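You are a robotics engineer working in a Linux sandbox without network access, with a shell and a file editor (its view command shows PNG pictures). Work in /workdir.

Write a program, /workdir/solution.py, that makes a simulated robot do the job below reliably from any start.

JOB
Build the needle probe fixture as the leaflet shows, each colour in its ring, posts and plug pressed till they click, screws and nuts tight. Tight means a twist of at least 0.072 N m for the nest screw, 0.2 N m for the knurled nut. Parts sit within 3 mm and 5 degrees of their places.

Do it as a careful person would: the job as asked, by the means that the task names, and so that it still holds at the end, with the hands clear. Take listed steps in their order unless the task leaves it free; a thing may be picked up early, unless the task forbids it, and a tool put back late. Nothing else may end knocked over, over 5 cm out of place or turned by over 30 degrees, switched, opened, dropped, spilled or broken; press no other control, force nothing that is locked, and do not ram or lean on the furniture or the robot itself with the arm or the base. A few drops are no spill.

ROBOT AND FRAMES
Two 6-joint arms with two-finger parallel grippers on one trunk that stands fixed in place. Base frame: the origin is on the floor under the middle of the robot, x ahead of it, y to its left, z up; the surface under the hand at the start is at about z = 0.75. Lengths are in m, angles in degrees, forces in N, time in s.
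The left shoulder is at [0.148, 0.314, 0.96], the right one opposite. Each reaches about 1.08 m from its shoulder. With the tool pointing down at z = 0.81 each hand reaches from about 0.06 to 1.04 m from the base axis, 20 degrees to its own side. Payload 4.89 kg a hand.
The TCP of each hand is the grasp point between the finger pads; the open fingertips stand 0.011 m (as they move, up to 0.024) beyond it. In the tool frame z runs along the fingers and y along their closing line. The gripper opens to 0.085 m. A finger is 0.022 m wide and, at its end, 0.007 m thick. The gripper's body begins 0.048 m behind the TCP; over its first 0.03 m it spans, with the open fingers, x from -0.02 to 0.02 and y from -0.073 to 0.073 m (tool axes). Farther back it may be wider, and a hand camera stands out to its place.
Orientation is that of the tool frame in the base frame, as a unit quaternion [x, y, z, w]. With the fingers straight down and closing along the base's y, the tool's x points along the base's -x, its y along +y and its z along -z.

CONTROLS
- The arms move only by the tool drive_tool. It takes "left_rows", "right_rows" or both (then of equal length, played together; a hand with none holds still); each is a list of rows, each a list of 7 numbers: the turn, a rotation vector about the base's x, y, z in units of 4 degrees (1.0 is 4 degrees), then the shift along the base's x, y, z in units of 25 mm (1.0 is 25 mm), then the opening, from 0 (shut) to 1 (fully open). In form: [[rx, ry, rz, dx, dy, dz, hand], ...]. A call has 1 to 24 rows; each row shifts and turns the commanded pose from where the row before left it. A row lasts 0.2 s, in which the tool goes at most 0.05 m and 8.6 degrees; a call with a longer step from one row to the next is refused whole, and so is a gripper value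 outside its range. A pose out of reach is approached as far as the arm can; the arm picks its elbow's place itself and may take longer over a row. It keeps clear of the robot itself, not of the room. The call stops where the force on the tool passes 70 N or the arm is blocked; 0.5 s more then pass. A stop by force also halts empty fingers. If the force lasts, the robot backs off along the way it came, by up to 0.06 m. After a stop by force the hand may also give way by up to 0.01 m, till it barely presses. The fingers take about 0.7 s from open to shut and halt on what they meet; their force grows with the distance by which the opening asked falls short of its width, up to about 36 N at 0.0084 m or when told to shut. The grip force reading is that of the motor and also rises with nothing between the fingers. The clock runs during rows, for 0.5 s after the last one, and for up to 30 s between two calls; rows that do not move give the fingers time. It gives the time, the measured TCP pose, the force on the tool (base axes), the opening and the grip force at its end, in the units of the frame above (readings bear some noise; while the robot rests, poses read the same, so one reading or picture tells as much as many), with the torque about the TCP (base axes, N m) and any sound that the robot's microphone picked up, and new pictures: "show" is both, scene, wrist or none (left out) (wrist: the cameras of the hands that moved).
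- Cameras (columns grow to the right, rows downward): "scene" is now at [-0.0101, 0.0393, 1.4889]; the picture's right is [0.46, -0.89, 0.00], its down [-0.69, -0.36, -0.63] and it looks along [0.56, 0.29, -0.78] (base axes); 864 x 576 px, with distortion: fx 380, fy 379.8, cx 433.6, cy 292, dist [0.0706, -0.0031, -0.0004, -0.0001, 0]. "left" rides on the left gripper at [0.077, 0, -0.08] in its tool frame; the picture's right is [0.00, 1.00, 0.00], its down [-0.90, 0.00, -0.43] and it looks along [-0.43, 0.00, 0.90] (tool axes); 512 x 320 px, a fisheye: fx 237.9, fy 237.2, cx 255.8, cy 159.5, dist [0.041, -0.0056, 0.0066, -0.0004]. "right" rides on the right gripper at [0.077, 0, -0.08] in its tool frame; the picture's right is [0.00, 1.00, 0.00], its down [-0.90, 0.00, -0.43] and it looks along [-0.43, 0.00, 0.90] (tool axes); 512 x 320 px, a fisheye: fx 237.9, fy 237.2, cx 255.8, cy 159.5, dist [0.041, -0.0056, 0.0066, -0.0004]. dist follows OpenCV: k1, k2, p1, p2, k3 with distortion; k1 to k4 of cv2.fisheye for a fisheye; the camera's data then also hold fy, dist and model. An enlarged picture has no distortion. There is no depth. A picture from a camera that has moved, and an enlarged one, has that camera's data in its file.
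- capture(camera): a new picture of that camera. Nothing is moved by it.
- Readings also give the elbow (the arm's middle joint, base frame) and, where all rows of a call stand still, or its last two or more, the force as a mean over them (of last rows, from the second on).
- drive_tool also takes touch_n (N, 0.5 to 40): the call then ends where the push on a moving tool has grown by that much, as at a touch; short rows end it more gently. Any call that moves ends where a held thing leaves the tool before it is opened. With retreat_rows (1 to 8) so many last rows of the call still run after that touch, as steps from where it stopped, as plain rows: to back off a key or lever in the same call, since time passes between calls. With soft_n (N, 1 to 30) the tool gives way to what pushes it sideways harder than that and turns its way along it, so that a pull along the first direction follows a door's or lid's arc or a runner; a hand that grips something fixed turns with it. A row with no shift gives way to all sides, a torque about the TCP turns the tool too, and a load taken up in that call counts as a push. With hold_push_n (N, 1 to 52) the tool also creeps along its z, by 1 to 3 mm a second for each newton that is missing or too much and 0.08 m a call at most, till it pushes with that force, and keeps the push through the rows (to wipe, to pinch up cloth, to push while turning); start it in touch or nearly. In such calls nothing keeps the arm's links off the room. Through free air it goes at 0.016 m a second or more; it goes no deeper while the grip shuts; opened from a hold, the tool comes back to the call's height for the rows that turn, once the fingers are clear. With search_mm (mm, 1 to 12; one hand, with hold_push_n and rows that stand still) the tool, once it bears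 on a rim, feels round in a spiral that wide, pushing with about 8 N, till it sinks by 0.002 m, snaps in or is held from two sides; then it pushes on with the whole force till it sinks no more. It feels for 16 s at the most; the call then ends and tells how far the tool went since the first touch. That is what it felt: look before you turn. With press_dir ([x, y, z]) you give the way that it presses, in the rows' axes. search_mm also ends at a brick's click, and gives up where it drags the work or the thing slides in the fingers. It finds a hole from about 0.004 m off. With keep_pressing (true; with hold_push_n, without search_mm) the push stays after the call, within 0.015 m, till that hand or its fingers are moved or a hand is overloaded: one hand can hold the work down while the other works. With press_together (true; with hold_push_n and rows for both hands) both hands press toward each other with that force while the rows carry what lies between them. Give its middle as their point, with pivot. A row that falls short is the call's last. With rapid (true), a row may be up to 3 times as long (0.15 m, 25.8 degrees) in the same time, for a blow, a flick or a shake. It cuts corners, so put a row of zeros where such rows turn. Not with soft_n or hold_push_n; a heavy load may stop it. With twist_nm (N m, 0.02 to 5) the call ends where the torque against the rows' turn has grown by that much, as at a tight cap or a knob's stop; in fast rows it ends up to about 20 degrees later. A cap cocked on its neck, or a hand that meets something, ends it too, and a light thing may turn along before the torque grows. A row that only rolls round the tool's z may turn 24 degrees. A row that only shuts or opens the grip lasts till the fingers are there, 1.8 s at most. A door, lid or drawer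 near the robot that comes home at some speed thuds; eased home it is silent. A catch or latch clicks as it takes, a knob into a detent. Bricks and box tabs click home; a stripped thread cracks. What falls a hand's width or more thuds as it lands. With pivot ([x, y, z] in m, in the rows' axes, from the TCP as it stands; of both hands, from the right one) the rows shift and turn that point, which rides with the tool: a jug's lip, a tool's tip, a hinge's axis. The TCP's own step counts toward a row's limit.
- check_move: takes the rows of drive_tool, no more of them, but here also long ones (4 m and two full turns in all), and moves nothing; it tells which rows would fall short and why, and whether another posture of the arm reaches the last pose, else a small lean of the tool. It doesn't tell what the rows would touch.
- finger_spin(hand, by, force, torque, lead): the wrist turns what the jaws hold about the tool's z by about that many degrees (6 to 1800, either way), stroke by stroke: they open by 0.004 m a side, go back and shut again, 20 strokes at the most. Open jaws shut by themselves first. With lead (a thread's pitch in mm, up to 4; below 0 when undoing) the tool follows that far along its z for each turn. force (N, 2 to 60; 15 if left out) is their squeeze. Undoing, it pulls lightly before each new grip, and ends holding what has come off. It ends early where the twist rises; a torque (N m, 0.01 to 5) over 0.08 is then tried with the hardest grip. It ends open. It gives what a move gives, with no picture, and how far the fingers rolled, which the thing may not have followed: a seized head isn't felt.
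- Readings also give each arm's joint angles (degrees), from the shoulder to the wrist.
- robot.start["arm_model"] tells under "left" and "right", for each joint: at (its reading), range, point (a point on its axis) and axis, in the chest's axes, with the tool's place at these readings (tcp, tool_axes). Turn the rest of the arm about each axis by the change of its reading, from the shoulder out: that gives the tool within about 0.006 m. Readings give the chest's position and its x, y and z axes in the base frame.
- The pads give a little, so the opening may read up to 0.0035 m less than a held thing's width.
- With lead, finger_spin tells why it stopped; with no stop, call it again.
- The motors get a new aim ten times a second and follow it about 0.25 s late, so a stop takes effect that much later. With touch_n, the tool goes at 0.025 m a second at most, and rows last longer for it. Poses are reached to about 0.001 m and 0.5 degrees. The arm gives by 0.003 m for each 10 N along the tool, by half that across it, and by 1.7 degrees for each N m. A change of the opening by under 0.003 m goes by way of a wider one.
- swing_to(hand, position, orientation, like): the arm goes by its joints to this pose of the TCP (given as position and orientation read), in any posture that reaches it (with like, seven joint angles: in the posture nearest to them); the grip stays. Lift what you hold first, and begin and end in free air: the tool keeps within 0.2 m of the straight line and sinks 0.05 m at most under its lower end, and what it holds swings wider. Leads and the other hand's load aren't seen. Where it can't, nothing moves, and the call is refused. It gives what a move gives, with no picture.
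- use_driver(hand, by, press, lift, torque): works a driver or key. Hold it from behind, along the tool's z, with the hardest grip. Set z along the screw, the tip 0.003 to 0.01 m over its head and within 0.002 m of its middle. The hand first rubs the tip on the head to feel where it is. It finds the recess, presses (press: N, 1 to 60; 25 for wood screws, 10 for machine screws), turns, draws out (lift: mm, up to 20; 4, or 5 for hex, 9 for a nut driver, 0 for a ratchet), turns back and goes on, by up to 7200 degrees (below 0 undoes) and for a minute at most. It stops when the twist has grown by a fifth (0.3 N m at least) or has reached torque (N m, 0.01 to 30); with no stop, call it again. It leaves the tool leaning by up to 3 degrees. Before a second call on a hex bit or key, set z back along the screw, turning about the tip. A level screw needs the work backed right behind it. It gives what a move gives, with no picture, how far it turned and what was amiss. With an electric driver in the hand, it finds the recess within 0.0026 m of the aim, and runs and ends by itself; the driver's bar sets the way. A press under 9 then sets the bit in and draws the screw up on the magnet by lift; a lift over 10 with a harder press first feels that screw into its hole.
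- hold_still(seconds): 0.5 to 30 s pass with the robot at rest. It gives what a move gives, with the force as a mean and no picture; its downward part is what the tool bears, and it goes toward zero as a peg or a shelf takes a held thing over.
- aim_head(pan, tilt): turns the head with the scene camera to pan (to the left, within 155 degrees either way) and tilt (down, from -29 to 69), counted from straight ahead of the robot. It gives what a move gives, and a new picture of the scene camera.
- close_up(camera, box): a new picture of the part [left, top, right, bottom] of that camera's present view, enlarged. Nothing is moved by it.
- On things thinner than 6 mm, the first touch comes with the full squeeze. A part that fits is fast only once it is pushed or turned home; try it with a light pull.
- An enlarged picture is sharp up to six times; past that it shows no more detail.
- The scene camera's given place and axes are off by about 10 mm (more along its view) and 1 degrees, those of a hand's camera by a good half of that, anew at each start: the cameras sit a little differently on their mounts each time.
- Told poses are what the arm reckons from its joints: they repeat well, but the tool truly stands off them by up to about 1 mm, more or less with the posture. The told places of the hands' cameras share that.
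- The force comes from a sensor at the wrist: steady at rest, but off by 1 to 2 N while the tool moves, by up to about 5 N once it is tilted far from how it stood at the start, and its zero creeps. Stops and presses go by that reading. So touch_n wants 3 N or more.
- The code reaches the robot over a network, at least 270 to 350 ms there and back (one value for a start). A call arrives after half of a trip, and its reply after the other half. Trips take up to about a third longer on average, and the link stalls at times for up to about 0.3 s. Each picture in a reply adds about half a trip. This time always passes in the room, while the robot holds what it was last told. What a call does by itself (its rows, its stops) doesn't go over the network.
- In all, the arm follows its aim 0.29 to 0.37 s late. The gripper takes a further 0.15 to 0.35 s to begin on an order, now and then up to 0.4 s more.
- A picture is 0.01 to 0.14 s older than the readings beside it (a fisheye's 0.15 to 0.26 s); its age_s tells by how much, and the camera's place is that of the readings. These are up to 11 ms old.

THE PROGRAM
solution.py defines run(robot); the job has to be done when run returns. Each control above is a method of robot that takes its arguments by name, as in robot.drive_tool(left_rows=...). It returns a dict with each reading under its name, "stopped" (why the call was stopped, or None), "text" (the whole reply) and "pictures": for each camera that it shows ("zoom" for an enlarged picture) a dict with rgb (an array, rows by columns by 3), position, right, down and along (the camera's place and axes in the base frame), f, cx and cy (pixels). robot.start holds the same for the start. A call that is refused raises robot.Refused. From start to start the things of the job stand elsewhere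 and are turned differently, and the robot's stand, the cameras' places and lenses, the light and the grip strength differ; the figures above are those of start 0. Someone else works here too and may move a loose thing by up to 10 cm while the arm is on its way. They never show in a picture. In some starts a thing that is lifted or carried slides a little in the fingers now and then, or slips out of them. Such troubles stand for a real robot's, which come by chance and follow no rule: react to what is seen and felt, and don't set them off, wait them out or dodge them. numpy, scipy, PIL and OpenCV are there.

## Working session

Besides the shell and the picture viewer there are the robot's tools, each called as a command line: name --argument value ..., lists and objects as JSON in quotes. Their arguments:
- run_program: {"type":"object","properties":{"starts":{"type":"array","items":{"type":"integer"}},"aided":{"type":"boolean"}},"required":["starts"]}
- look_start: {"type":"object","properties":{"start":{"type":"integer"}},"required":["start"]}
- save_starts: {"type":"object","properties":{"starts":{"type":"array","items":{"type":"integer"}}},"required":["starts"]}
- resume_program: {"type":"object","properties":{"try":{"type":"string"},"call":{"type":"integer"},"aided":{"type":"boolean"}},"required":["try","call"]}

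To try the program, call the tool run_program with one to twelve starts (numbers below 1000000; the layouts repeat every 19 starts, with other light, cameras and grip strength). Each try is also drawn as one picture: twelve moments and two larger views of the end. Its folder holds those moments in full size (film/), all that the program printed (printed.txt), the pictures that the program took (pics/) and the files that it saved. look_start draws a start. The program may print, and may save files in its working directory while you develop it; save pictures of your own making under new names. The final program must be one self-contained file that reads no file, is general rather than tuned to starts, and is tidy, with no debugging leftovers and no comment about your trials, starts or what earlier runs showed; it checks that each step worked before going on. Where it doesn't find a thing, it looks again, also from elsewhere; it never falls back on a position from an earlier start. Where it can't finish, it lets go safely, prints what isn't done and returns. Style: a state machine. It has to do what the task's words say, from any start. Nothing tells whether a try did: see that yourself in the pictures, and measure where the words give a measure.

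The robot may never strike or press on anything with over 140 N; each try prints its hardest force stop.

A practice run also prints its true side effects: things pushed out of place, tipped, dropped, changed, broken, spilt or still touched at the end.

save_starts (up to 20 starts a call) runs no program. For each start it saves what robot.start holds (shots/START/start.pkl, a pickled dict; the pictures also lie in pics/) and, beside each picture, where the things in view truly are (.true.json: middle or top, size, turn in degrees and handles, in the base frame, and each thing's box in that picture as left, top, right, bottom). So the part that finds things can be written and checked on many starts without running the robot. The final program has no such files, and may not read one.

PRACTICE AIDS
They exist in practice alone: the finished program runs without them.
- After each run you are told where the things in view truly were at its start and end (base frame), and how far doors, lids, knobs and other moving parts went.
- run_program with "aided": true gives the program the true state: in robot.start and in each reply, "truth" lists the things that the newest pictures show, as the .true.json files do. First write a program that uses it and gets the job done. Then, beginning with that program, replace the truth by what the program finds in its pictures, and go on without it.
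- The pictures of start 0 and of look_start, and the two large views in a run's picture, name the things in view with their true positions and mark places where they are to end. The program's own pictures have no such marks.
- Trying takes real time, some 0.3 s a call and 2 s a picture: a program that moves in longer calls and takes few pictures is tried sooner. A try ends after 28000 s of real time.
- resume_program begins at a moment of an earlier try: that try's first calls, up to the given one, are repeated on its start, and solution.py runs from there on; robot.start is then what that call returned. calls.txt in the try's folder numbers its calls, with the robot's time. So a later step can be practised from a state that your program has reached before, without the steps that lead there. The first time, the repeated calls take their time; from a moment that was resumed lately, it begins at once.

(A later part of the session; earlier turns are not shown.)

```bash
cd /workdir; cat src/f_bench.py
```

```text
# ---------------------------------------------------------------- the bench

Plan = namedtuple("Plan", "cost grip tool opening goal")
GRID = np.stack(np.meshgrid(np.arange(300, 1200, CELL), np.arange(-260, 1040, CELL), [0.0], indexing="ij"), -1)[:, :, 0]
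WITHIN_REACH = np.linalg.norm(GRID[..., :2] - SHOULDER[:2], axis=-1) < 1080
UNSEEN, BARE, COVERED, CLUTTER = range(4)
FAINT, PLAIN = 0.28, 0.4
RELEASE_GAP = 5.0
SPARE_OPENINGS = ((3.5, 6), (7, 2), (14, 0))  # how much wider than a part the fingers come down, at what cost
WALL_SLOPE = (0.45, 0, 1)
HANDY = np.array([480.0, 380.0, TABLE])


def cells_of(points):
    index = np.rint((np.asarray(points)[..., :2] - GRID[0, 0, :2]) / CELL)
    return tuple(np.moveaxis(np.clip(index, 0, np.array(GRID.shape[:2]) - 1).astype(int), -1, 0))


def morph(mask, operation, across):
    return cv2.morphologyEx(mask.astype(np.uint8), operation, np.ones((int(across / CELL) | 1,) * 2)) > 0


class Thing:
    def __init__(self, kind, frame):
        self.kind, self.pose, self.loose = kind, frame, bool(kind.grips)

    def centre(self):
        return self.kind.centre(self.pose)

    def surface(self):
        return apply(self.pose, self.kind.surface)

    def distance(self, points):
        return self.kind.shape.distance(apply(inverse(self.pose), points))


class Bench:
    """What is known to be where, and how the hand can get at it."""

    def __init__(self):
        self.table = TABLE
        self.things = []
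        self.ground = np.full(GRID.shape[:2], UNSEEN)
        self.walls, self.walled_off = np.zeros((0, 3)), ~WITHIN_REACH
        self.failed_tools, self.missed_places = [], []
        self.trails, self.dead_ends = defaultdict(list), []

    def loose(self, kind):
        return [thing for thing in self.things if thing.kind is kind and thing.loose]

    def others(self, *but):
        return [thing for thing in self.things if thing not in but]

    def screens(self, *but):
        return [(thing.kind.shape, thing.pose) for thing in self.others(*but)]

    def forget(self, thing, place):
        """Takes a thing off the list, leaving a trail to the place where it may be."""
        self.things = self.others(thing)
        self.trails[thing.kind].append(place)

    def settled(self, kind, frame):
        """The pose, raised out of the table if it is in it."""
        return shifted(frame, UP * max(self.table - apply(frame, kind.surface)[:, 2].min(), 0))

    def heights(self, *but):
        """For each cell of the table, the top of what is known to be there."""
        tops = np.full(GRID.shape[:2], self.table)
        for thing in self.others(*but):
            points = thing.surface()
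            np.maximum.at(tops, cells_of(points), points[:, 2])
        return cv2.morphologyEx(tops, cv2.MORPH_CLOSE, np.ones((3, 3)))

    def note_ground(self, pictures):
        """Marks where the table is bare, and where it holds something that is no part of the kit.

        What was once seen bare stays so, as the hand's shadow can look like clutter.
        """
        cells = GRID + UP * self.table
        for picture in pictures:
            seen = picture.shows(cells, grow=2)
            self.ground[seen & (picture.colour_at("wood", cells) > 0.5)] = BARE
            odd = seen & (self.ground != BARE)
            self.ground[odd & (self.ground == UNSEEN)] = COVERED
            odd[odd] = picture.shows(cells[odd], self.screens(), grow=4)
            self.ground[odd] = CLUTTER

    def note_walls(self):
        """Takes whatever is large and stands behind bare table, as the leaflet does, for a wall that leans back."""
        bare = self.ground == BARE
        labels = cv2.connectedComponents(morph(bare, cv2.MORPH_CLOSE, 12).astype(np.uint8))[1]
        bare &= labels == np.bincount(labels[bare], minlength=1).argmax()
        labels = cv2.connectedComponents(morph(~bare, cv2.MORPH_OPEN, 130).astype(np.uint8))[1]
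        outer = np.isin(labels, np.r_[labels[-1], labels[:, 0], labels[:, -1]]) & (labels > 0)
        large = morph(outer, cv2.MORPH_DILATE, 20) & ~bare
        behind = np.maximum.accumulate(bare, axis=0)
        foot = large & behind & ~morph(large, cv2.MORPH_ERODE, 12)
        face = UP * self.table + np.outer(np.arange(0, 330, 8), WALL_SLOPE)
        self.walls = (GRID[foot][::2, None] + face).reshape(-1, 3)
        self.walled_off = self.walled_off | large & (behind | (self.ground == CLUTTER))

    def empty_slots(self):
        """Poses in the probe block at which no probe is known to be."""
        slots = [block.pose @ slot for block in self.things if block.kind is BLOCK for slot in BLOCK_SLOTS]
        return [slot for slot in slots
                if all(thing.distance(apply(slot, [UP * 43]))[0] > 0 for thing in self.things)]

    def is_free(self, kind, frame):
        """Whether a thing could be there, as nothing else is."""
        points = apply(frame, kind.surface[::3])
        overlaps = ((thing.distance(points) < (2 if thing.kind is kind else -1.5)).mean() for thing in self.things)
        return (points[:, 2].min() > self.table - 6 and self.walled_off[cells_of(points)].mean() < 0.5
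                and all(overlap < 0.15 for overlap in overlaps))

    def credit(self, kind, sighting):
        """A sighting's quality, less if it would hover or be sunk in something, or where the hand has missed."""
        points = apply(sighting.pose, kind.surface)
        gap = min(points[:, 2].min() - self.table, *(thing.distance(points).min() for thing in self.things))
        misses = sum(level_gap(place, kind.centre(sighting.pose)) < 10 for place in self.missed_places)
        return sighting.quality - (0 if kind.flat else 0.12 * ramp(abs(gap), 1.5, 3.5)) - 0.05 * misses

    def rank(self, kind, sighting):
        """A sighting's credit, and more with bare table round it."""
        ring = kind.centre(sighting.pose) + (kind.radius + 4) * compass(16)
        return self.credit(kind, sighting) + 0.2 * (self.ground[cells_of(ring)] == BARE).mean()

    def places(self, kind, fallen):
        """Points on which a thing could stand: on the table, and if it has fallen also on other things."""
        tops = self.heights()
        on_table = kind.flat | (cv2.erode(tops, np.ones((3, 3))) < self.table + 1)
        tops = cv2.dilate(tops, np.ones((3, 3)))
        return np.vstack([GRID[on_table & ~self.walled_off] + UP * self.table,
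                          (GRID + tops[..., None] * UP)[fallen & (tops > self.table + 1)]])

    def candidates(self, pictures, kind, fallen):
        """Sightings of a kind where nothing is known to be, likeliest first."""
        places, screens = self.places(kind, fallen), self.screens()
        found = [sighting for picture in pictures for sighting in detect(picture, kind, places, screens, fallen)
                 if sighting.quality > FAINT]
        if fallen:
            found = [confirm(pictures, kind, sighting.pose, screens) for sighting in found]
        found = [sighting for sighting in found if self.is_free(kind, sighting.pose)]
        found.sort(key=lambda sighting: -self.rank(kind, sighting))
        DEV.say('  cand', kind.name, [(round(float(s.quality), 2), *kind.centre(s.pose).round().astype(int).tolist(), round(tilt_of(s.pose))) for s in found[:8]])  #dev
        return found

    def specks(self, pictures):
        """The places at which the pictures show something small that isn't known, plainest first."""
        places, screens, total, count = GRID + (self.heights()[..., None] + 4) * UP, self.screens(), 0, 0.5
        for picture in pictures:
            seen = picture.shows(places, screens) & picture.shows(places, grow=5) & ~self.walled_off
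            total, count = total + seen * picture.specks(screens)[picture.cells(picture.project(places))], count + seen
        marks, ring = total / np.maximum(count, 2), np.pad(np.zeros((9, 9), np.uint8), 1, constant_values=1)
        marks -= np.maximum(cv2.dilate(marks, ring), 0) / 2
        return places.reshape(-1, 3)[np.argsort(-marks.ravel())[:min(200, (marks > 0.05).sum())]]

    def leads(self, pictures, kind):
        """A few places that are worth a closer look for a lost part."""
        if kind is SCREW:
            places = self.specks(pictures)
        else:
            places = [kind.centre(sighting.pose) for sighting in self.candidates(pictures, kind, fallen=True)]
        leads = []
        for place in places:
            if all(level_gap(place, other) > 20 for other in leads + self.dead_ends):
                leads.append(place)
        return leads[:4]

    def discover(self, pictures, kind, count=1, fallen=False):
        """Adds up to so many further things of a kind that the pictures show."""
        for sighting in self.candidates(pictures, kind, fallen):
            plain = self.credit(kind, sighting) > (0.5 if kind.flat else 0.36 if fallen else PLAIN)
            if count and plain and self.is_free(kind, sighting.pose):
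                self.things.append(Thing(kind, self.settled(kind, sighting.pose)))
                self.things[-1].quality = sighting.quality  #dev
                count -= 1

    def discover_probes(self, pictures):
        """Adds the probes that the pictures show in their block."""
        for slot in self.empty_slots():
            found = []
            for picture, kind in product(pictures, PROBES.values()):
                if picture.colour_at(kind.shape.colours[0], apply(slot, kind.shape.spots)).mean() > 0.3:
                    frame = fit([picture], kind, slot, STANDING, 2, self.screens())
                    found.append((quality(picture, kind, frame, self.screens()), Thing(kind, frame)))
            best, thing = max(found, key=lambda option: option[0], default=(0, None))
            if best > FAINT:
                thing.quality = best  #dev
                self.things.append(thing)

    def lying_on(self, thing):
        """A loose thing that lies on this one, if any."""
        tops = self.heights(*self.others(thing))
        for other in self.others(thing):
            points = other.surface()
            over = tops[cells_of(points)] > self.table
            if other.loose and over.sum() > 20 and points[over, 2].min() > thing.pose[2, 3] + 3:
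                return other
        return None

    def propped_up(self):
        """The largest loose flat thing that isn't flat on the table, and so may hide another."""
        propped = [thing for thing in self.things
                   if thing.loose and thing.kind.flat and thing.pose[2, 3] > self.table + 3]
        return max(propped, key=lambda thing: thing.kind.radius, default=None)

    def revise(self, pictures):
        """Forgets the loose things that the pictures should show and don't, and finds the probes anew."""
        for thing in [thing for thing in self.things if thing.loose or thing.kind in (BLOCK, RACK)]:
            screens, spots = self.screens(thing), apply(thing.pose, thing.kind.shape.spots)
            witnesses = [picture for picture in pictures if picture.shows(spots, screens).mean() > 0.7
                         and picture.shows(apply(thing.pose, thing.kind.corners), grow=4).mean() > 0.8]
            if witnesses and all(recognise(picture, thing.kind, thing.pose, screens).quality < FAINT
                                 for picture in witnesses):
                DEV.say('  gone', thing.kind.name, loud=True)  #dev
                self.forget(thing, thing.centre())
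        for kind in (BLOCK, RACK):
            if all(thing.kind is not kind for thing in self.things):
                self.discover(pictures, kind)
        self.discover_probes(pictures)

    def resting_places(self, thing):
        """Lists of poses at which to set a thing down: upright first, and then on its side."""
        kind = thing.kind
        if kind in PROBES.values():
            yield self.empty_slots()
        elif kind not in (SCREW, DRIVER):
            yield self.spare_places(thing, kind.attitudes(np.eye(3), 45))
        if not kind.flat:
            yield self.spare_places(thing, kind.crosswise(kind.rests[0]))

    def resting_place(self, thing, grip):
        """Where to set down a thing that is held with this grip, or None."""
        for goals in self.resting_places(thing):
            frames = [frame for goal in goals for frame in thing.kind.alike(goal)]
            frame = self.best_hold(frames, grip, grip.width + RELEASE_GAP, self.solids(thing))[1]
            if frame is not None:
                return frame
        return None

    def spare_places(self, thing, attitudes):
        """For each attitude, a pose on the bare table with as much room round it as can be had."""
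        taken = (self.ground != BARE) | (self.heights() > self.table)
        room = CELL * cv2.distanceTransform((~morph(taken, cv2.MORPH_OPEN, 8)).astype(np.uint8), cv2.DIST_L2, 5)
        places = GRID[::4, ::4].reshape(-1, 3) + UP * self.table
        poses = []
        for attitude in attitudes:
            outline = apply(attitude, thing.kind.surface[::len(thing.kind.surface) // 100 + 1])
            least = room[cells_of(places[:, None] + outline)].min(1)
            best = np.argmax(np.minimum(least, 70) - np.linalg.norm(places - (thing.centre() + HANDY) / 2, axis=1) / 10)
            if least[best] > 12:
                poses.append(shifted(attitude, places[best]))
        return poses

    def crowding(self, tool, width, opening, solids):
        """How tight it is round the hand in this pose; infinite if it would touch something."""
        hand = hand_shape(opening)
        tool = tool @ pose((0, 0, max(fingertip(width) - fingertip(opening), 0)))

        def clearance(points, reach):
            near = points[np.abs(points[:, :2] - tool[:2, 3]).max(1) < reach]
            return hand.distance(apply(inverse(tool), near)).min(initial=99)

        reach = 110 + 3 * (180 - tilt_of(tool))
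        gap = min(clearance(solids, reach), clearance(self.walls, reach) - 2)
        if gap < 0.3 or apply(tool, hand_corners(round(opening)))[:, 2].min() < self.table + 0.6:
            return np.inf
        clutter = GRID[self.ground == CLUTTER] + UP * self.table
        failures = sum(np.linalg.norm(failed[:3, 3] - tool[:3, 3]) < 12
                       and np.linalg.norm(rotvec_of(failed[:3, :3] @ tool[:3, :3].T)) < 40
                       for failed in self.failed_tools)
        return (12 / (1 + min(gap, 11)) - 1 + 8 * failures
                + 7 * ramp(clearance(clutter + UP * 14, reach), 6, -1)
                + 3 * ramp(clearance(clutter + UP * 35, reach), 6, -1))

    def best_hold(self, frames, grip, opening, solids):
        """The cost and the pose of the easiest of a part's poses to hold it in with this grip."""
        best = (np.inf, None)
        for cost, frame in sorted(((strain(frame @ grip.tool), frame) for frame in frames), key=lambda x: x[0]):
            if cost >= best[0] - 0.5:
                break
            cost += self.crowding(frame @ grip.tool, grip.width, opening, solids)
            best = min(best, (cost, frame), key=lambda option: option[0])
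        return best

    def can_hold(self, thing, frame, grip):
        return self.best_hold([frame], grip, grip.width + RELEASE_GAP, self.solids(thing))[1] is not None

    def solids(self, *but):
        return np.vstack([thing.surface() for thing in self.others(*but)])

    def resting_plan(self, thing):
        """A way to set a thing down where it is easier to take, or None."""
        plans = (self.plan(thing, goals, thing.kind.grips) for goals in self.resting_places(thing))
        return next(filter(None, plans), None)

    def turning_plan(self, thing):
        """A way to stand an upturned flat thing on one end, leaning so that it comes down upright; or None."""
        kind = thing.kind
        goals = [turned(place, -side * 76 * place[:3, 1], apply(place, (side * kind.corners[0, 0], 0, 0)))
                 for place in self.spare_places(thing, kind.attitudes(np.eye(3), 30)) for side in (1, -1)]
        return self.plan(thing, goals, turning_grips(kind))

    def rescue_plan(self, thing):
        """A way to bring a thing into the open anyhow, and to tip it over if it stands on its head; or None."""
        kind, frame = thing.kind, thing.kind.alike(thing.pose)[0]
        grips = makeshift_grips(kind, frame)
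        corners = np.array([apply(frame @ grip.tool, hand_corners(round(grip.width + 3))) for grip in grips])
        free = corners[..., 2].min(1) > self.table + 0.6
        for other in self.others(thing):
            free[free] = (other.distance(corners[free].reshape(-1, 3)) > 0.3).reshape(-1, corners.shape[1]).all(1)
        grips = sorted(list(compress(grips, free))[:600], key=lambda grip: grip.cost)
        DEV.say('  makeshift', free.sum())  #dev
        attitudes = kind.crosswise(frame[:3, :3] if kind.flat or tilt_of(frame) < 150 else turn(TOPPLING))
        return self.plan(thing, [shifted(goal, UP * 6) for goal in self.spare_places(thing, attitudes)], grips)

    def plan(self, thing, goals, grips):
        """The easiest way to take a thing with one of the grips and put it at one of the goals, or None."""
        sources, solids = thing.kind.alike(thing.pose), self.solids(thing)
        goals = [frame for goal in goals for frame in thing.kind.alike(goal)]
        best = Plan(np.inf, *[None] * 4)
        for grip in grips:
            if grip.cost >= best.cost - 1:
                break
            putting, goal = self.best_hold(goals, grip, grip.width + RELEASE_GAP, solids)
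            taking = 0
            for spare, extra in SPARE_OPENINGS:
                if grip.cost + putting + taking >= best.cost:
                    break
                taking, source = self.best_hold(sources, grip, grip.width + spare, solids)
                cost = grip.cost + putting + taking + extra
                if cost < best.cost:
                    best = Plan(cost, grip, source @ grip.tool, grip.width + spare, goal)
        return best if best.grip else None
```

```bash
cd /workdir; head -330 src/g_machine.py
```

```text
# ---------------------------------------------------------------- the job

# 'place' is the part's pose on the base. It meets the fixture 'entry' above that place, may be let go
# 'short' of it (a nut is turned from there), and 'clicks' if it has to be pressed home. The
# screwdriver's step is to tighten the screws; at its place it is brought in line with the hand.
Step = namedtuple("Step", "kind place entry short clicks", defaults=(0, False))
STEPS = [Step(NEST, pose((0, 0, PLATE)), 6),
         *(Step(SCREW, pose((x, 0, 12)), 9, short=3) for x in SCREW_HOLES),
         Step(DRIVER, pose((0, 0, NEST_FLOOR + 1.7)), 0),
         Step(BOARD, pose((0, 0, NEST_FLOOR)), 5),
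         *(Step(SLEEVE, pose((x, 0, PLATE)), STUD_TOP - PLATE) for x in STUDS),
         Step(BRIDGE, pose((0, 0, 43)), STUD_TOP - 43),
         *(Step(NUT, pose((x, 0, 55)), STUD_TOP - 55, short=7) for x in STUDS),
         *(Step(PROBES[colour], pose((x, y, 23)), 32) for colour, x, y in PROBE_RINGS),
         Step(PLUG, pose((*SOCKET, PLATE)), 6, clicks=True),
         *(Step(POSTS[colour], pose((*POST_RINGS[colour], 5)), 8, clicks=True) for colour in ("black", "red"))]
STOCK = [(DRIVER, 1), (BRIDGE, 1), (NEST, 1), (BOARD, 1), (PLUG, 1), (NUT, 2),
         *((post, 1) for post in POSTS.values()), (SLEEVE, 2), (SCREW, 2)]
SURVEY_SPOTS = np.array([(560, y, TABLE) for y in (745, 495, 245, -5)] + [(815, y, TABLE) for y in (-5, 245, 495, 745)])
FRONT_SPOTS = np.array([(430, y, TABLE) for y in (745, 495, 245, -5)])
SURVEY_ROLLS = (0, 80, -80)
MOST_TRIES = 30
NUT_PITCH, NUT_TWIST, SCREW_TWIST = 1.25, 0.32, 0.15
PAD_SPRING = 0.6  # degrees by which a swivelled handle springs back
HANDLE_END = 183  # a screwdriver that is held farther than this from its tip is taken anew


class State(Enum):
    PARK = auto()
    SURVEY = auto()
    CALIBRATE = auto()
    TAKE_STOCK = auto()
    CHOOSE = auto()
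    SEARCH = auto()
    APPROACH = auto()
    GRASP = auto()
    PLACE = auto()
    LAY_DOWN = auto()
    TURN_OVER = auto()
    PUT_BACK = auto()
    CARRY_DRIVER = auto()
    DRIVE_SCREW = auto()
    CHECK_DRIVER = auto()
    TURN_NUT = auto()
    CHECK = auto()
    RECOVER = auto()
    REVIEW = auto()
    END = auto()


class Builder:
    """The state machine: each state is the method of its name and returns the next state."""

    def __init__(self, robot):
        self.robot, self.arm, self.bench = robot, Arm(robot), Bench()
        DEV.bench, DEV.builder = self.bench, self  #dev
        self.pictures, self.base, self.lane = [], None, SURVEY_SPOTS[:, 0].max()
        self.left, self.fitted, self.tries, self.number = set(range(len(STEPS))), {}, [0] * len(STEPS), 0
        self.slack_screws, self.driver_home = list(SCREW_HOLES), None
        self.thing, self.plan, self.grip = None, None, None
        self.aside, self.fastened = False, False

    @property
    def step(self):
        return STEPS[self.number]

    @property
    def goal(self):
        return self.base @ self.step.place

    def build(self):
        state = State.PARK
        state = getattr(DEV, 'first', state)  #dev
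        while state is not State.END:
            DEV.tag = f"{state.name} {self.step.kind.name}"; DEV.say(state.name, self.number, self.step.kind.name); DEV.snap(self, state)  #dev
            try:
                state = getattr(self, state.name.lower())()
            except (Dropped, Blocked, self.robot.Refused) as trouble:
                DEV.say(state.name, self.step.kind.name, repr(trouble), self.arm.tool[:3, 3], loud=True)  #dev
                self.tries[self.number] += 1
                state = State.RECOVER if self.bench.things and self.tries[self.number] <= MOST_TRIES else State.END

    def finish(self):
        """Lets go, takes the hand away and tells what isn't done."""
        for action in (self.put_back, self.retire):
            try:
                action()
            except (Dropped, Blocked, self.robot.Refused):
                print(f"The arm could not {action.__name__.replace('_', ' ')}.")
        driver_work = "tighten the screws" if self.slack_screws else "put the screwdriver back"
        kinds = (STEPS[number].kind for number in sorted(self.left))
        left = ", ".join(driver_work if kind is DRIVER else "fit the " + kind.name for kind in kinds)
        print("Not done: " + left if left else "The fixture is built.")

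    def retire(self):
        self.arm.travel(pose((480, 480, TABLE + 280), FINGERS_DOWN), self.lane)

    def view(self, point, roll, radius):
        """A picture of what lies within the radius of a point, or None if the arm can't bring the camera there."""
        tool = self.arm.outlook(point, roll, max(210, radius / 0.48))
        if strain(tool) == np.inf or self.bench.crowding(tool, 0, WIDE_OPEN, self.bench.walls) == np.inf:
            return None
        if not self.arm.load_width:
            self.arm.opening = WIDE_OPEN
        self.arm.travel(tool, self.lane)
        return self.arm.look(point, radius)

    def views(self, points, rolls, radius):
        return list(filter(None, (self.view(point, roll, radius) for point, roll in product(points, rolls))))

    # ---- getting to know the bench

    def park(self):
        return State.SURVEY if park_right_arm(self.robot) else State.END

    def survey(self):
        self.pictures = []
        for roll in SURVEY_ROLLS:
            self.pictures += self.views(SURVEY_SPOTS, [roll], 204)
            self.arm.gains = white_balance(self.pictures)
            for picture in self.pictures:
                picture.balance(self.arm.gains)
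            places = GRID[WITHIN_REACH] + UP * TABLE
            found = best_first(sighting for picture in self.pictures for sighting in detect(picture, BASE, places))
            if found and found[0].quality > PLAIN:
                self.base = found[0].pose
                self.lane = self.base[0, 3] + 25
                return State.CALIBRATE
        return State.END

    def calibrate(self):
        """Finds how the camera sits on the hand, from views of the base all round and a touch on its plate."""
        arm, middle, pictures, frames = self.arm, BASE.centre(self.base), [], []
        places = grid_around(apply(self.base, BASE.anchor), 32, self.base[2, 3])
        for roll, aside, distance in ((100, 0, 240), (0, 90, 300), (0, -90, 300), (-100, 0, 240)):
            arm.travel(arm.outlook(middle + (0, aside, 0), roll, distance), self.lane)
            picture = arm.look(middle, 150)
            found = detect(picture, BASE, places)
            if found and found[0].quality > 0.6:
                pictures.append(picture)
                frames.append(found[0].pose)
        tip = fingertip(0)
        arm.opening = 0
        arm.travel(pose(apply(self.base, (0, 28, PLATE)), FINGERS_DOWN), self.lane)
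        touched = arm.lower([(TABLE + PLATE + tip + 10, 10), (TABLE + tip - 5, 1.5)], 5)
        plate_height = arm.tool[2, 3] - tip
        arm.rise()
        if touched and len(pictures) >= 3:
            arm.mount_error, self.base, misfit = calibrate(pictures, frames, plate_height)
            DEV.say('cal', off(arm.mount_error, np.eye(4)), self.base[:3, 3], yaw_of(self.base), misfit, loud=True); DEV.data.update(err=arm.mount_error, base=self.base, gains=arm.gains)  #dev
            if misfit < 0.7:
                return State.TAKE_STOCK
        self.tries[0] += 4
        return State.SURVEY if self.tries[0] < MOST_TRIES else State.END

    def take_stock(self):
        bench, pictures, self.pictures = self.bench, self.pictures, []
        for picture in pictures:
            picture.correct(self.arm.mount_error)
        bench.table = self.base[2, 3]
        bench.things.append(Thing(BASE, self.base))
        bench.note_ground(pictures)
        bench.note_walls()
        bench.revise(pictures)
        for kind, count in STOCK:
            bench.discover(pictures, kind, count, fallen=kind is DRIVER)
        bench.ground[:] = UNSEEN
        bench.note_ground(pictures)
        DEV.say('stock', len(bench.things), loud=True); DEV.data.update(ground=bench.ground.copy())  #dev
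        return State.CHOOSE

    def find_base(self):
        """Makes sure of the base, which can slide on the table; returns the move that it is seen to have made."""
        arm, table = self.arm, self.bench.table
        fixture, middle = make_base(STEPS[number] for number in self.fitted), BASE.centre(self.base)
        blinded = arm.load_width and self.thing.kind.flat
        for roll in (None,) if blinded else (None, *SURVEY_ROLLS):
            picture = arm.look(middle, 150) if roll is None else self.view(middle, roll, 158)
            if not picture:
                continue
            screens = [(self.thing.kind.shape, arm.tool @ inverse(self.grip.tool))] if arm.load_width else []
            starts = [self.base]
            if roll is not None:
                places = grid_around(apply(self.base, BASE.anchor), 140, table)
                starts += [pose((*seen.pose[:2, 3], table), yaw=yaw_of(seen.pose))
                           for seen in detect(picture, fixture, places, screens)]
            frames = [fit([picture], fixture, start, STANDING, 2, screens) for start in starts]
            seen = best_first(Sighting(edge_quality(picture, fixture, frame, screens, 0.25), frame)
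                              for frame in frames)[0]
            DEV.say('  base', seen.quality, off(seen.pose, self.base), loud=roll is not None or np.abs(off(seen.pose, self.base)).max() > 2); DEV.add(kind='base', guess=self.base, pose=seen.pose, q=seen.quality)  #dev
            if seen.quality > 0.6:
                return self.move_base(seen.pose)
        return np.eye(4)

    def move_base(self, frame):
        move, self.base = frame @ inverse(self.base), frame
        for thing in self.bench.things:
            if thing.kind is BASE or thing in self.fitted.values():
                thing.pose = move @ thing.pose
        return move

    # ---- finding a part

    def missing(self):
        """How many more parts of the step's kind are needed than are known."""
        kind = self.step.kind
        return sum(STEPS[number].kind is kind for number in self.left) - len(self.bench.loose(kind))

    def choose(self):
        """Picks the first step that is left, and the thing to take for it or out of its way."""
        if not self.left:
            return State.REVIEW
        self.number, self.thing, self.fastened = min(self.left), None, False
        if self.tries[self.number] >= MOST_TRIES:
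            return State.END
        if self.missing() <= 0 or not self.bench.trails[self.step.kind]:
            ready = self.bench.loose(self.step.kind)
            self.thing = (self.bench.lying_on(ready[-1]) or ready[-1]) if ready else self.bench.propped_up()
        return State.APPROACH if self.thing else State.SEARCH

    def sweeps(self):
        """Sets of wide pictures: of where a part was last seen, and then, if no other will do, of the whole table."""
        trails = self.bench.trails[self.step.kind]
        for _ in range(len(trails)):
            yield self.views([np.r_[trails.pop()[:2], self.bench.table + 10]], SURVEY_ROLLS, 140)
        for spots, roll in (*product([SURVEY_SPOTS], SURVEY_ROLLS), *product([FRONT_SPOTS], SURVEY_ROLLS[1:])):
            if not self.bench.loose(self.step.kind):
                yield self.views(spots, [roll], 192)

    def search(self):
        """Follows up the leads of each sweep with a closer look from three sides, till one more part is found."""
        kind, bench, missing = self.step.kind, self.bench, self.missing()
        bench.dead_ends = []
        self.tries[self.number] += 1
        for pictures in filter(None, self.sweeps()):
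            bench.revise(pictures)
            leads = [] if self.missing() < missing else bench.leads(pictures, kind)
            while leads and self.missing() >= missing:
                DEV.say('  lead', leads[0])  #dev
                bench.discover(self.views(leads[:1], SURVEY_ROLLS, kind.radius + 20), kind, fallen=True)
                bench.dead_ends.append(leads.pop(0))
            bench.note_ground(pictures)
            if self.missing() < missing:
                DEV.say('found', kind.name, len(bench.dead_ends), bench.loose(kind)[-1].centre(), tilt_of(bench.loose(kind)[-1].pose), loud=True)  #dev
                break
        return State.CHOOSE if bench.loose(kind) or bench.propped_up() else State.END

    def lose(self, place):
        self.bench.forget(self.thing, place)
        return State.CHOOSE

    def make_plan(self):
        """A plan to fit the thing, or else to put it aside so that it is easier to take."""
        thing, bench = self.thing, self.bench
        plan, homeward = None, thing.kind is DRIVER and not self.slack_screws
        if thing.kind is self.step.kind:
            goal = self.driver_home if homeward else shifted(self.goal, UP * self.step.short)
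            plan = bench.plan(thing, [goal], thing.kind.grips)
        self.aside = homeward or not plan
        if thing.kind.is_upturned(thing.pose):
            plan = bench.turning_plan(thing)
        return plan or bench.resting_plan(thing) or bench.rescue_plan(thing)

    def approach(self):
        """Goes over the thing and measures it, if it can be seen from there."""
        arm, bench, thing = self.arm, self.bench, self.thing
        self.tries[self.number] += 1
        self.plan = self.make_plan()
        for last_look in (False, False, True):
            if not self.plan:
                DEV.say('no plan', thing.kind.name, thing.pose[:3, 3], tilt_of(thing.pose), loud=True)  #dev
                break
            DEV.say('  plan', self.plan.cost, 'aside', self.aside, 'tool', self.plan.tool[:3, 3], *heading(self.plan.tool), 'goal', *heading(self.plan.goal @ self.plan.grip.tool))  #dev
            arm.opening = WIDE_OPEN
            arm.travel(self.plan.tool, self.lane)
            picture = arm.look(thing.centre(), thing.kind.radius + 30)
            if picture.shows(apply(thing.pose, thing.kind.shape.spots), bench.screens(thing)).mean() < 0.6:
                return State.GRASP
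            seen = recognise(picture, thing.kind, thing.pose, bench.screens(thing))
            DEV.say('  seen', seen.quality, off(seen.pose, thing.pose), loud=seen.quality < PLAIN); DEV.add(kind=thing.kind.name, guess=thing.pose, pose=seen.pose, q=seen.quality)  #dev
            if seen.quality < FAINT:
                bench.failed_tools.append(self.plan.tool)
                break
            thing.pose = bench.settled(thing.kind, seen.pose)
            bench.note_ground([picture])
            self.plan = self.make_plan()
            if self.plan and (last_look or is_near(raised(self.plan.tool), arm.tool)):
                return State.GRASP
        bench.missed_places.append(thing.centre())
        return self.lose(thing.centre())

    # ---- moving a part

    def grasp(self):
        arm, plan = self.arm, self.plan
        arm.travel(plan.tool, self.lane)
        arm.open_to(plan.opening)
        arm.lower([(plan.tool[2, 3] + 4, 10), (plan.tool[2, 3], 2)], 5)
        down = arm.tool[2, 3] < plan.tool[2, 3] + 3
        if down and (arm.pinch() if plan.grip.makeshift else arm.shut_on(plan.grip.width)):
            if self.thing.kind is DRIVER and self.driver_home is None:
                self.driver_home = self.thing.pose
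            self.note_grip(plan.grip)
            arm.rise()
            if plan.grip.makeshift:
                return State.LAY_DOWN
            if self.thing.kind is DRIVER and not self.aside:
                return State.CARRY_DRIVER
            return State.TURN_OVER if self.thing.kind.is_upturned(self.thing.pose) else State.PLACE
        DEV.say('grasp failed', self.thing.kind.name, arm.tool[2, 3] - plan.tool[2, 3], arm.width, loud=True)  #dev
        self.bench.failed_tools.append(plan.tool)
        self.bench.missed_places.append(self.thing.centre())
        self.let_go()
        return self.lose(self.thing.centre())

    def note_grip(self, grip):
        self.grip = grip
        self.arm.hold(apply(inverse(grip.tool), self.thing.kind.corners))

    def measure_grip(self):
        """Finds how the part sits in the fingers now; tells whether the picture shows that."""
        kind = self.thing.kind
        grip, slips = (self.grip, DRIVER_SLIPS) if kind is DRIVER else (self.plan.grip, PART_SLIPS)
        return self.look_at_grip(self.arm.tool @ inverse(grip.tool), slips,
                                 kind.corners.mean(0), np.ptp(kind.corners, axis=0).max() / 2 + 16)

    def look_at_grip(self, expected, slips, point, radius):
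        kind, tool = self.thing.kind, self.arm.tool
        seen = find_in_hand(self.arm.look(apply(expected, point), radius), kind, expected, tool, slips)
        DEV.say('  in hand', kind.name, seen.quality, off(inverse(tool) @ seen.pose, inverse(tool) @ expected), *([(inverse(tool) @ seen.pose)[:3, 3], apply(inverse(seen.pose) @ tool, PADS)] if kind is DRIVER else []), loud=seen.quality < PLAIN or kind is DRIVER or np.abs(off(seen.pose, expected)).max() > 2.5); DEV.add(kind=kind.name, guess=expected, pose=seen.pose, q=seen.quality)  #dev
```

```bash
cd /workdir; tail -n +331 src/g_machine.py
```

```text
        if seen.quality > FAINT:
            self.note_grip(self.grip._replace(tool=inverse(seen.pose) @ tool))
        return seen.quality > FAINT

    def place(self):
        """Brings the part over its goal, lines it up as it sits in the fingers and lowers it by feel."""
        arm, bench, thing, goal = self.arm, self.bench, self.thing, self.plan.goal
        arm.travel(goal @ self.grip.tool, self.lane)
        for feel in (False, True, True):
            if not self.measure_grip():
                break
            if not self.aside:
                goal = self.find_base() @ goal
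            if not bench.can_hold(thing, goal, self.grip):
                DEV.say('cannot hold', thing.kind.name, loud=True)  #dev
                self.aside, goal = True, bench.resting_place(thing, self.grip)
                if goal is None:
                    break
            target = goal @ self.grip.tool
            target = DEV.spoil(self, target)  #dev
            arm.travel(target, self.lane)
            if self.seat(target[2, 3], feel):
                if thing.kind is not self.step.kind:
                    bench.trails[self.step.kind].append(thing.centre())
                thing.pose = goal
                arm.open_to(self.grip.width + RELEASE_GAP)
                arm.rise()
                return State.CHECK_DRIVER if thing.kind is DRIVER else State.CHOOSE if self.aside else State.CHECK
            arm.rise()
        return State.PUT_BACK

    def seat(self, height, feel):
        """Lowers the part till it stops, if told so feeling for its hole; tells whether it can be let go there.

        'height' is where the tool is once the part is down. After each stop the hand gives way, so that
        a part that rubs in its hole goes farther the next time.
        """
        arm, step = self.arm, self.step
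        way = self.thing.kind.corners[:, 2].max() / 2 if self.aside else step.entry - step.short
        stages = [(height + way + 4, 10), (height + way - 3, 1.5), (height + 4, 3.5), (height - 10, 1.5)]
        arm.clicked, left = False, np.inf
        while arm.lower(stages, 4 if self.aside else 6):
            before, left = left, arm.tool[2, 3] - height
            DEV.say('  seat', self.thing.kind.name, left, loud=abs(left) > 1.5 and not step.clicks)  #dev
            if feel and left > 1.5:
                arm.bear_down([arm.aim] * 3, 8, search_mm=4)
                DEV.say('  felt', arm.tool[2, 3] - height, loud=True)  #dev
                feel, left = False, np.inf
            elif step.clicks and not self.aside:
                if left < way + 3:
                    arm.lower([(height - 12, 1)], 20)
                self.fastened = arm.clicked
                DEV.say('  press', self.fastened, arm.tool[2, 3] - height, loud=not self.fastened)  #dev
                return self.fastened
            elif left < 1.5 or left > before - 0.7:
                return left < (2.5 if self.aside else min(0.6 * way, 10))
        return False

    def touch_down(self, target):
        """Comes down on a tool pose till something is touched; tells whether it is."""
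        self.arm.travel(target, self.lane)
        return self.arm.lower([(target[2, 3] + 35, 10), (target[2, 3] - 10, 2)], 4)

    def let_go(self):
        self.arm.open_to(self.plan.opening)
        self.arm.rise()

    def lay_down(self):
        """Sets a part that is held anyhow down in the open, to be looked at afresh."""
        self.touch_down(self.plan.goal @ self.grip.tool)
        self.let_go()
        self.bench.trails[self.thing.kind].append(self.thing.centre())
        return self.lose(self.thing.kind.centre(self.plan.goal))

    def turn_over(self):
        """Stands an upturned part on its far end and eases it down, letting it swivel between the pads."""
        arm, goal = self.arm, self.plan.goal
        self.touch_down(goal @ self.grip.tool)
        foot, pads = min(apply(goal, self.thing.kind.corners), key=lambda corner: corner[2]), apply(arm.aim, (0, 0, 15))
        arc = (foot + turn(part * swing(goal[:3, 2], UP)) @ (pads - foot) for part in np.linspace(0, 1, 24))
        arm.play([shifted(arm.aim, point - pads) for point in arc if point[2] > self.bench.table + 22], touch_n=12)
        self.let_go()
        return self.lose((foot + arm.tool[:3, 3]) / 2)

    def put_back(self):
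        """Sets a held thing down where it was taken, to be looked at afresh."""
        arm, plan, thing = self.arm, self.plan, self.thing
        if not arm.load_width:
            return State.CHOOSE
        DEV.say('put back', self.thing.kind.name, loud=True)  #dev
        if thing.kind is DRIVER and not self.aside and abs(slant_of(self.grip) - slant_of(plan.grip)) > 5:
            self.swivel(slant_of(plan.grip))
        source = plan.tool @ inverse(plan.grip.tool)
        self.touch_down(source @ self.grip.tool if self.bench.can_hold(thing, source, self.grip) else plan.tool)
        DEV.say('  down', off(arm.tool, plan.tool), off(arm.tool @ inverse(self.grip.tool), source), loud=True)  #dev
        self.let_go()
        self.bench.failed_tools.append(plan.tool)
        if thing.kind is DRIVER:
            return State.CHECK_DRIVER
        self.find_base()
        return self.lose(thing.centre())

    def recover(self):
        """After a drop or a blocked move: gets clear and finds out where the part is."""
        place = self.arm.tool[:3, 3]
        if self.arm.load_width:
            return State.PUT_BACK
        self.arm.open_to(min(self.arm.width + RELEASE_GAP, WIDE_OPEN))
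        self.arm.rise()
        if self.thing is None or self.thing not in self.bench.things or not self.thing.loose:
            return State.CHOOSE
        if self.thing.kind is self.step.kind is not DRIVER and level_gap(place, self.goal[:, 3]) < 50:
            return State.CHECK
        behind = (self.thing.centre() - place) * (1, 1, 0)
        return self.lose(place + unit(behind) * min(np.linalg.norm(behind), 75))

    # ---- working the screwdriver

    def standing(self):
        """The tool pose at which the held screwdriver stands on its tip in the nest."""
        return pose(self.goal[:3, 3], self.plan.goal[:3, :3]) @ self.grip.tool

    def carry_driver(self):
        """Brings the screwdriver over the nest, looking before and after how it sits in the fingers."""
        if not self.measure_grip():
            return State.PUT_BACK
        self.find_base()
        self.arm.travel(self.standing(), self.lane)
        return State.DRIVE_SCREW if self.measure_grip() else State.PUT_BACK

    def swivel(self, slant):
        """Stands the screwdriver on its tip and turns the pads on its handle; tells whether it gets to this slant."""
        arm = self.arm
        for tolerance in (1, 1, 1.2, 1.6, 2.5):
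            touched = self.touch_down(self.standing())
            frame = arm.tool @ inverse(self.grip.tool)
            DEV.say('  stand', touched, frame[2, 3] - self.goal[2, 3], arm.width, loud=True)  #dev
            frame[2, 3] = self.goal[2, 3]
            self.note_grip(self.grip._replace(tool=inverse(frame) @ arm.tool))
            seen = self.look_at_grip(frame, STANDING_SLIPS, UP * 60, 25 + 1.2 * abs(slant_of(self.grip)))
            angle = slant_of(self.grip) - slant
            if abs(angle) < tolerance + abs(slant) / 30:
                return touched and seen
            frame, start = arm.tool @ inverse(self.grip.tool), arm.aim
            angles = np.linspace(0, angle + np.copysign(PAD_SPRING, angle), min(int(abs(angle) / 3) + 3, 20))
            arm.bear_down([turned(start, start[:3, 1] * part, apply(start, PADS)) for part in (0, 0, 0, *angles)], 16)
            DEV.say('  swivelled', angle, DEV.last['left_contact_force'], loud=True)  #dev
            self.note_grip(self.grip._replace(tool=inverse(frame) @ arm.tool))
            arm.ease_off()
        return False

    def drive_screw(self):
        """Turns a screw till the twist stops the screwdriver twice, with its tip as low as in a seated head."""
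        arm = self.arm
        if not self.swivel(0) or apply(self.grip.tool, PADS)[2] > HANDLE_END:
            return State.PUT_BACK
        self.find_base()
        seat, tip = apply(self.goal, (self.slack_screws[0], 0, 0)), inverse(self.grip.tool)[:3, 3]
        over = pose(seat + UP * 12, turn(UP * heading(arm.tool)[0]) @ FINGERS_DOWN) @ pose(-tip)
        arm.travel(over, self.lane)
        firm = 0
        for _ in range(7):
            arm.move(over, step=10)
            arm.drive(by=2400, press=10, lift=4, torque=SCREW_TWIST)
            height = apply(arm.tool, tip)[2] - seat[2]
            DEV.say('  drive', arm.stop, DEV.last.get('turned'), apply(arm.tool, tip) - seat, *heading(arm.tool), arm.width, loud=True)  #dev
            firm = firm + 1 if "twist" in arm.stop and height < 2.5 else 0
            amiss = arm.stop and not firm
            arm.move(shifted(arm.aim, UP * (14 - height)), step=5)
            DEV.tag = 'driven'; arm.look(seat, 25); DEV.say([(t['centre'], t['yaw']) for t in DEV.truth or () if 'screw' in t['name']], loud=True)  #dev
            if firm == 2 or amiss:
                break
        if firm == 2:
            self.slack_screws.pop(0)
        else:
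            self.tries[self.number] += 3
        return State.DRIVE_SCREW if self.slack_screws and self.tries[self.number] < MOST_TRIES else State.PUT_BACK

    def check_driver(self):
        """Looks where the screwdriver lies; its step is done once it is back home with the screws tight."""
        thing, home = self.thing, self.driver_home
        self.arm.open_to(WIDE_OPEN)
        picture = self.arm.look(thing.centre(), DRIVER.radius + 30)
        seen = recognise(picture, DRIVER, thing.pose, self.bench.screens(thing))
        DEV.say('  driver', seen.quality, off(seen.pose, thing.pose), loud=True); DEV.add(kind=DRIVER.name, guess=thing.pose, pose=seen.pose, q=seen.quality)  #dev
        if seen.quality < FAINT:
            return self.lose(thing.centre())
        thing.pose = seen.pose
        at_home = all(level_gap(apply(seen.pose, end), apply(home, end)) < 25 for end in (UP, 200 * UP))
        if at_home and not self.slack_screws:
            self.left.discard(self.number)
        return State.CHOOSE

    # ---- fastening and checking

    def height_over(self, picture, number, thing, least=PLAIN):
        """How far above its place the picture shows a step's part, or None if it isn't there."""
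        step = STEPS[number]
        goal = self.base @ step.place
        seen = best_first(sight(picture, step.kind, shifted(goal, UP * lift), IN_PLACE, 1.2, self.bench.screens(thing))
                          for lift in np.arange(0, step.short + 3, 2.0))[0]
        DEV.say('  check', step.kind.name, seen.quality, off(seen.pose, goal), loud=seen.quality < PLAIN); DEV.add(kind=step.kind.name, guess=goal, pose=seen.pose, q=seen.quality)  #dev
        height, centred = seen.pose[2, 3] - goal[2, 3], level_gap(seen.pose[:, 3], goal[:, 3]) < 2.5
        return height if seen.quality > least and centred and height > -2.3 and tilt_of(seen.pose) < 4 else None

    def check(self):
        """Looks whether the part is in its place; a nut goes on to be turned and comes back here."""
        step, thing = self.step, self.thing
        middle, radius, least = step.kind.centre(self.goal), step.kind.radius + 15, FAINT if self.fastened else PLAIN
        self.arm.open_to(WIDE_OPEN)
        height = self.height_over(self.arm.look(middle, radius), self.number, thing, least)
        for roll in SURVEY_ROLLS:
            if height is None:
                self.find_base()
                picture = self.view(step.kind.centre(self.goal), roll, radius)
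                height = picture and self.height_over(picture, self.number, thing, least)
        if height is None:
            DEV.say('check failed', step.kind.name, loud=True)  #dev
            return self.lose(self.goal[:3, 3])
        thing.pose = shifted(self.goal, UP * height)
        if step.kind is NUT and not self.fastened:
            return State.TURN_NUT
        if height < 2.5 and (self.fastened or not step.clicks):
            thing.pose, thing.loose, self.fitted[self.number] = self.goal, False, thing
            self.left.remove(self.number)
        DEV.say('  fitted', step.kind.name, self.number in self.fitted, height, loud=self.number not in self.fitted)  #dev
        return State.CHOOSE

    def turn_nut(self):
        arm, bench, grip = self.arm, self.bench, NUT.grips[0]
        arm.opening = grip.width + 10
        frame = bench.best_hold(NUT.alike(self.thing.pose), grip, arm.opening, bench.solids(self.thing))[1]
        if frame is None:
            return State.END
        hold = shifted(frame @ grip.tool, UP * 1.5)
        arm.travel(hold, self.lane)
        arm.lower([(hold[2, 3], 10)], 5)
        for _ in range(5):
            arm.spin(by=1800, lead=NUT_PITCH, torque=NUT_TWIST)
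            self.fastened = "torque asked" in arm.stop
            if self.fastened:
                break
        DEV.say('nut', _, self.fastened, hold[2, 3] - arm.tool[2, 3], loud=True)  #dev
        arm.travel(hold, self.lane)
        self.tries[self.number] += 0 if self.fastened else 4
        return State.CHECK if self.tries[self.number] <= MOST_TRIES else State.END

    def review(self):
        """Looks at the whole fixture from three sides; a part on top that has left its place is done again."""
        middle = apply(self.base, (0, -10, 35))
        pictures = self.views([middle], (-60, 0, 60), 125)
        gone = [number for number, thing in self.fitted.items()
                if thing.kind not in (NEST, SCREW, BOARD, SLEEVE)
                and all(self.height_over(picture, number, thing) is None for picture in pictures)]
        DEV.say('review', gone, loud=True)  #dev
        for number in gone:
            self.thing = self.fitted.pop(number)
            self.left.add(number)
            self.lose(self.thing.centre())
        return State.CHOOSE if gone else State.END


def run(robot):
    builder = Builder(robot)
    try:
        builder.build()
    finally:
        builder.finish()
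```

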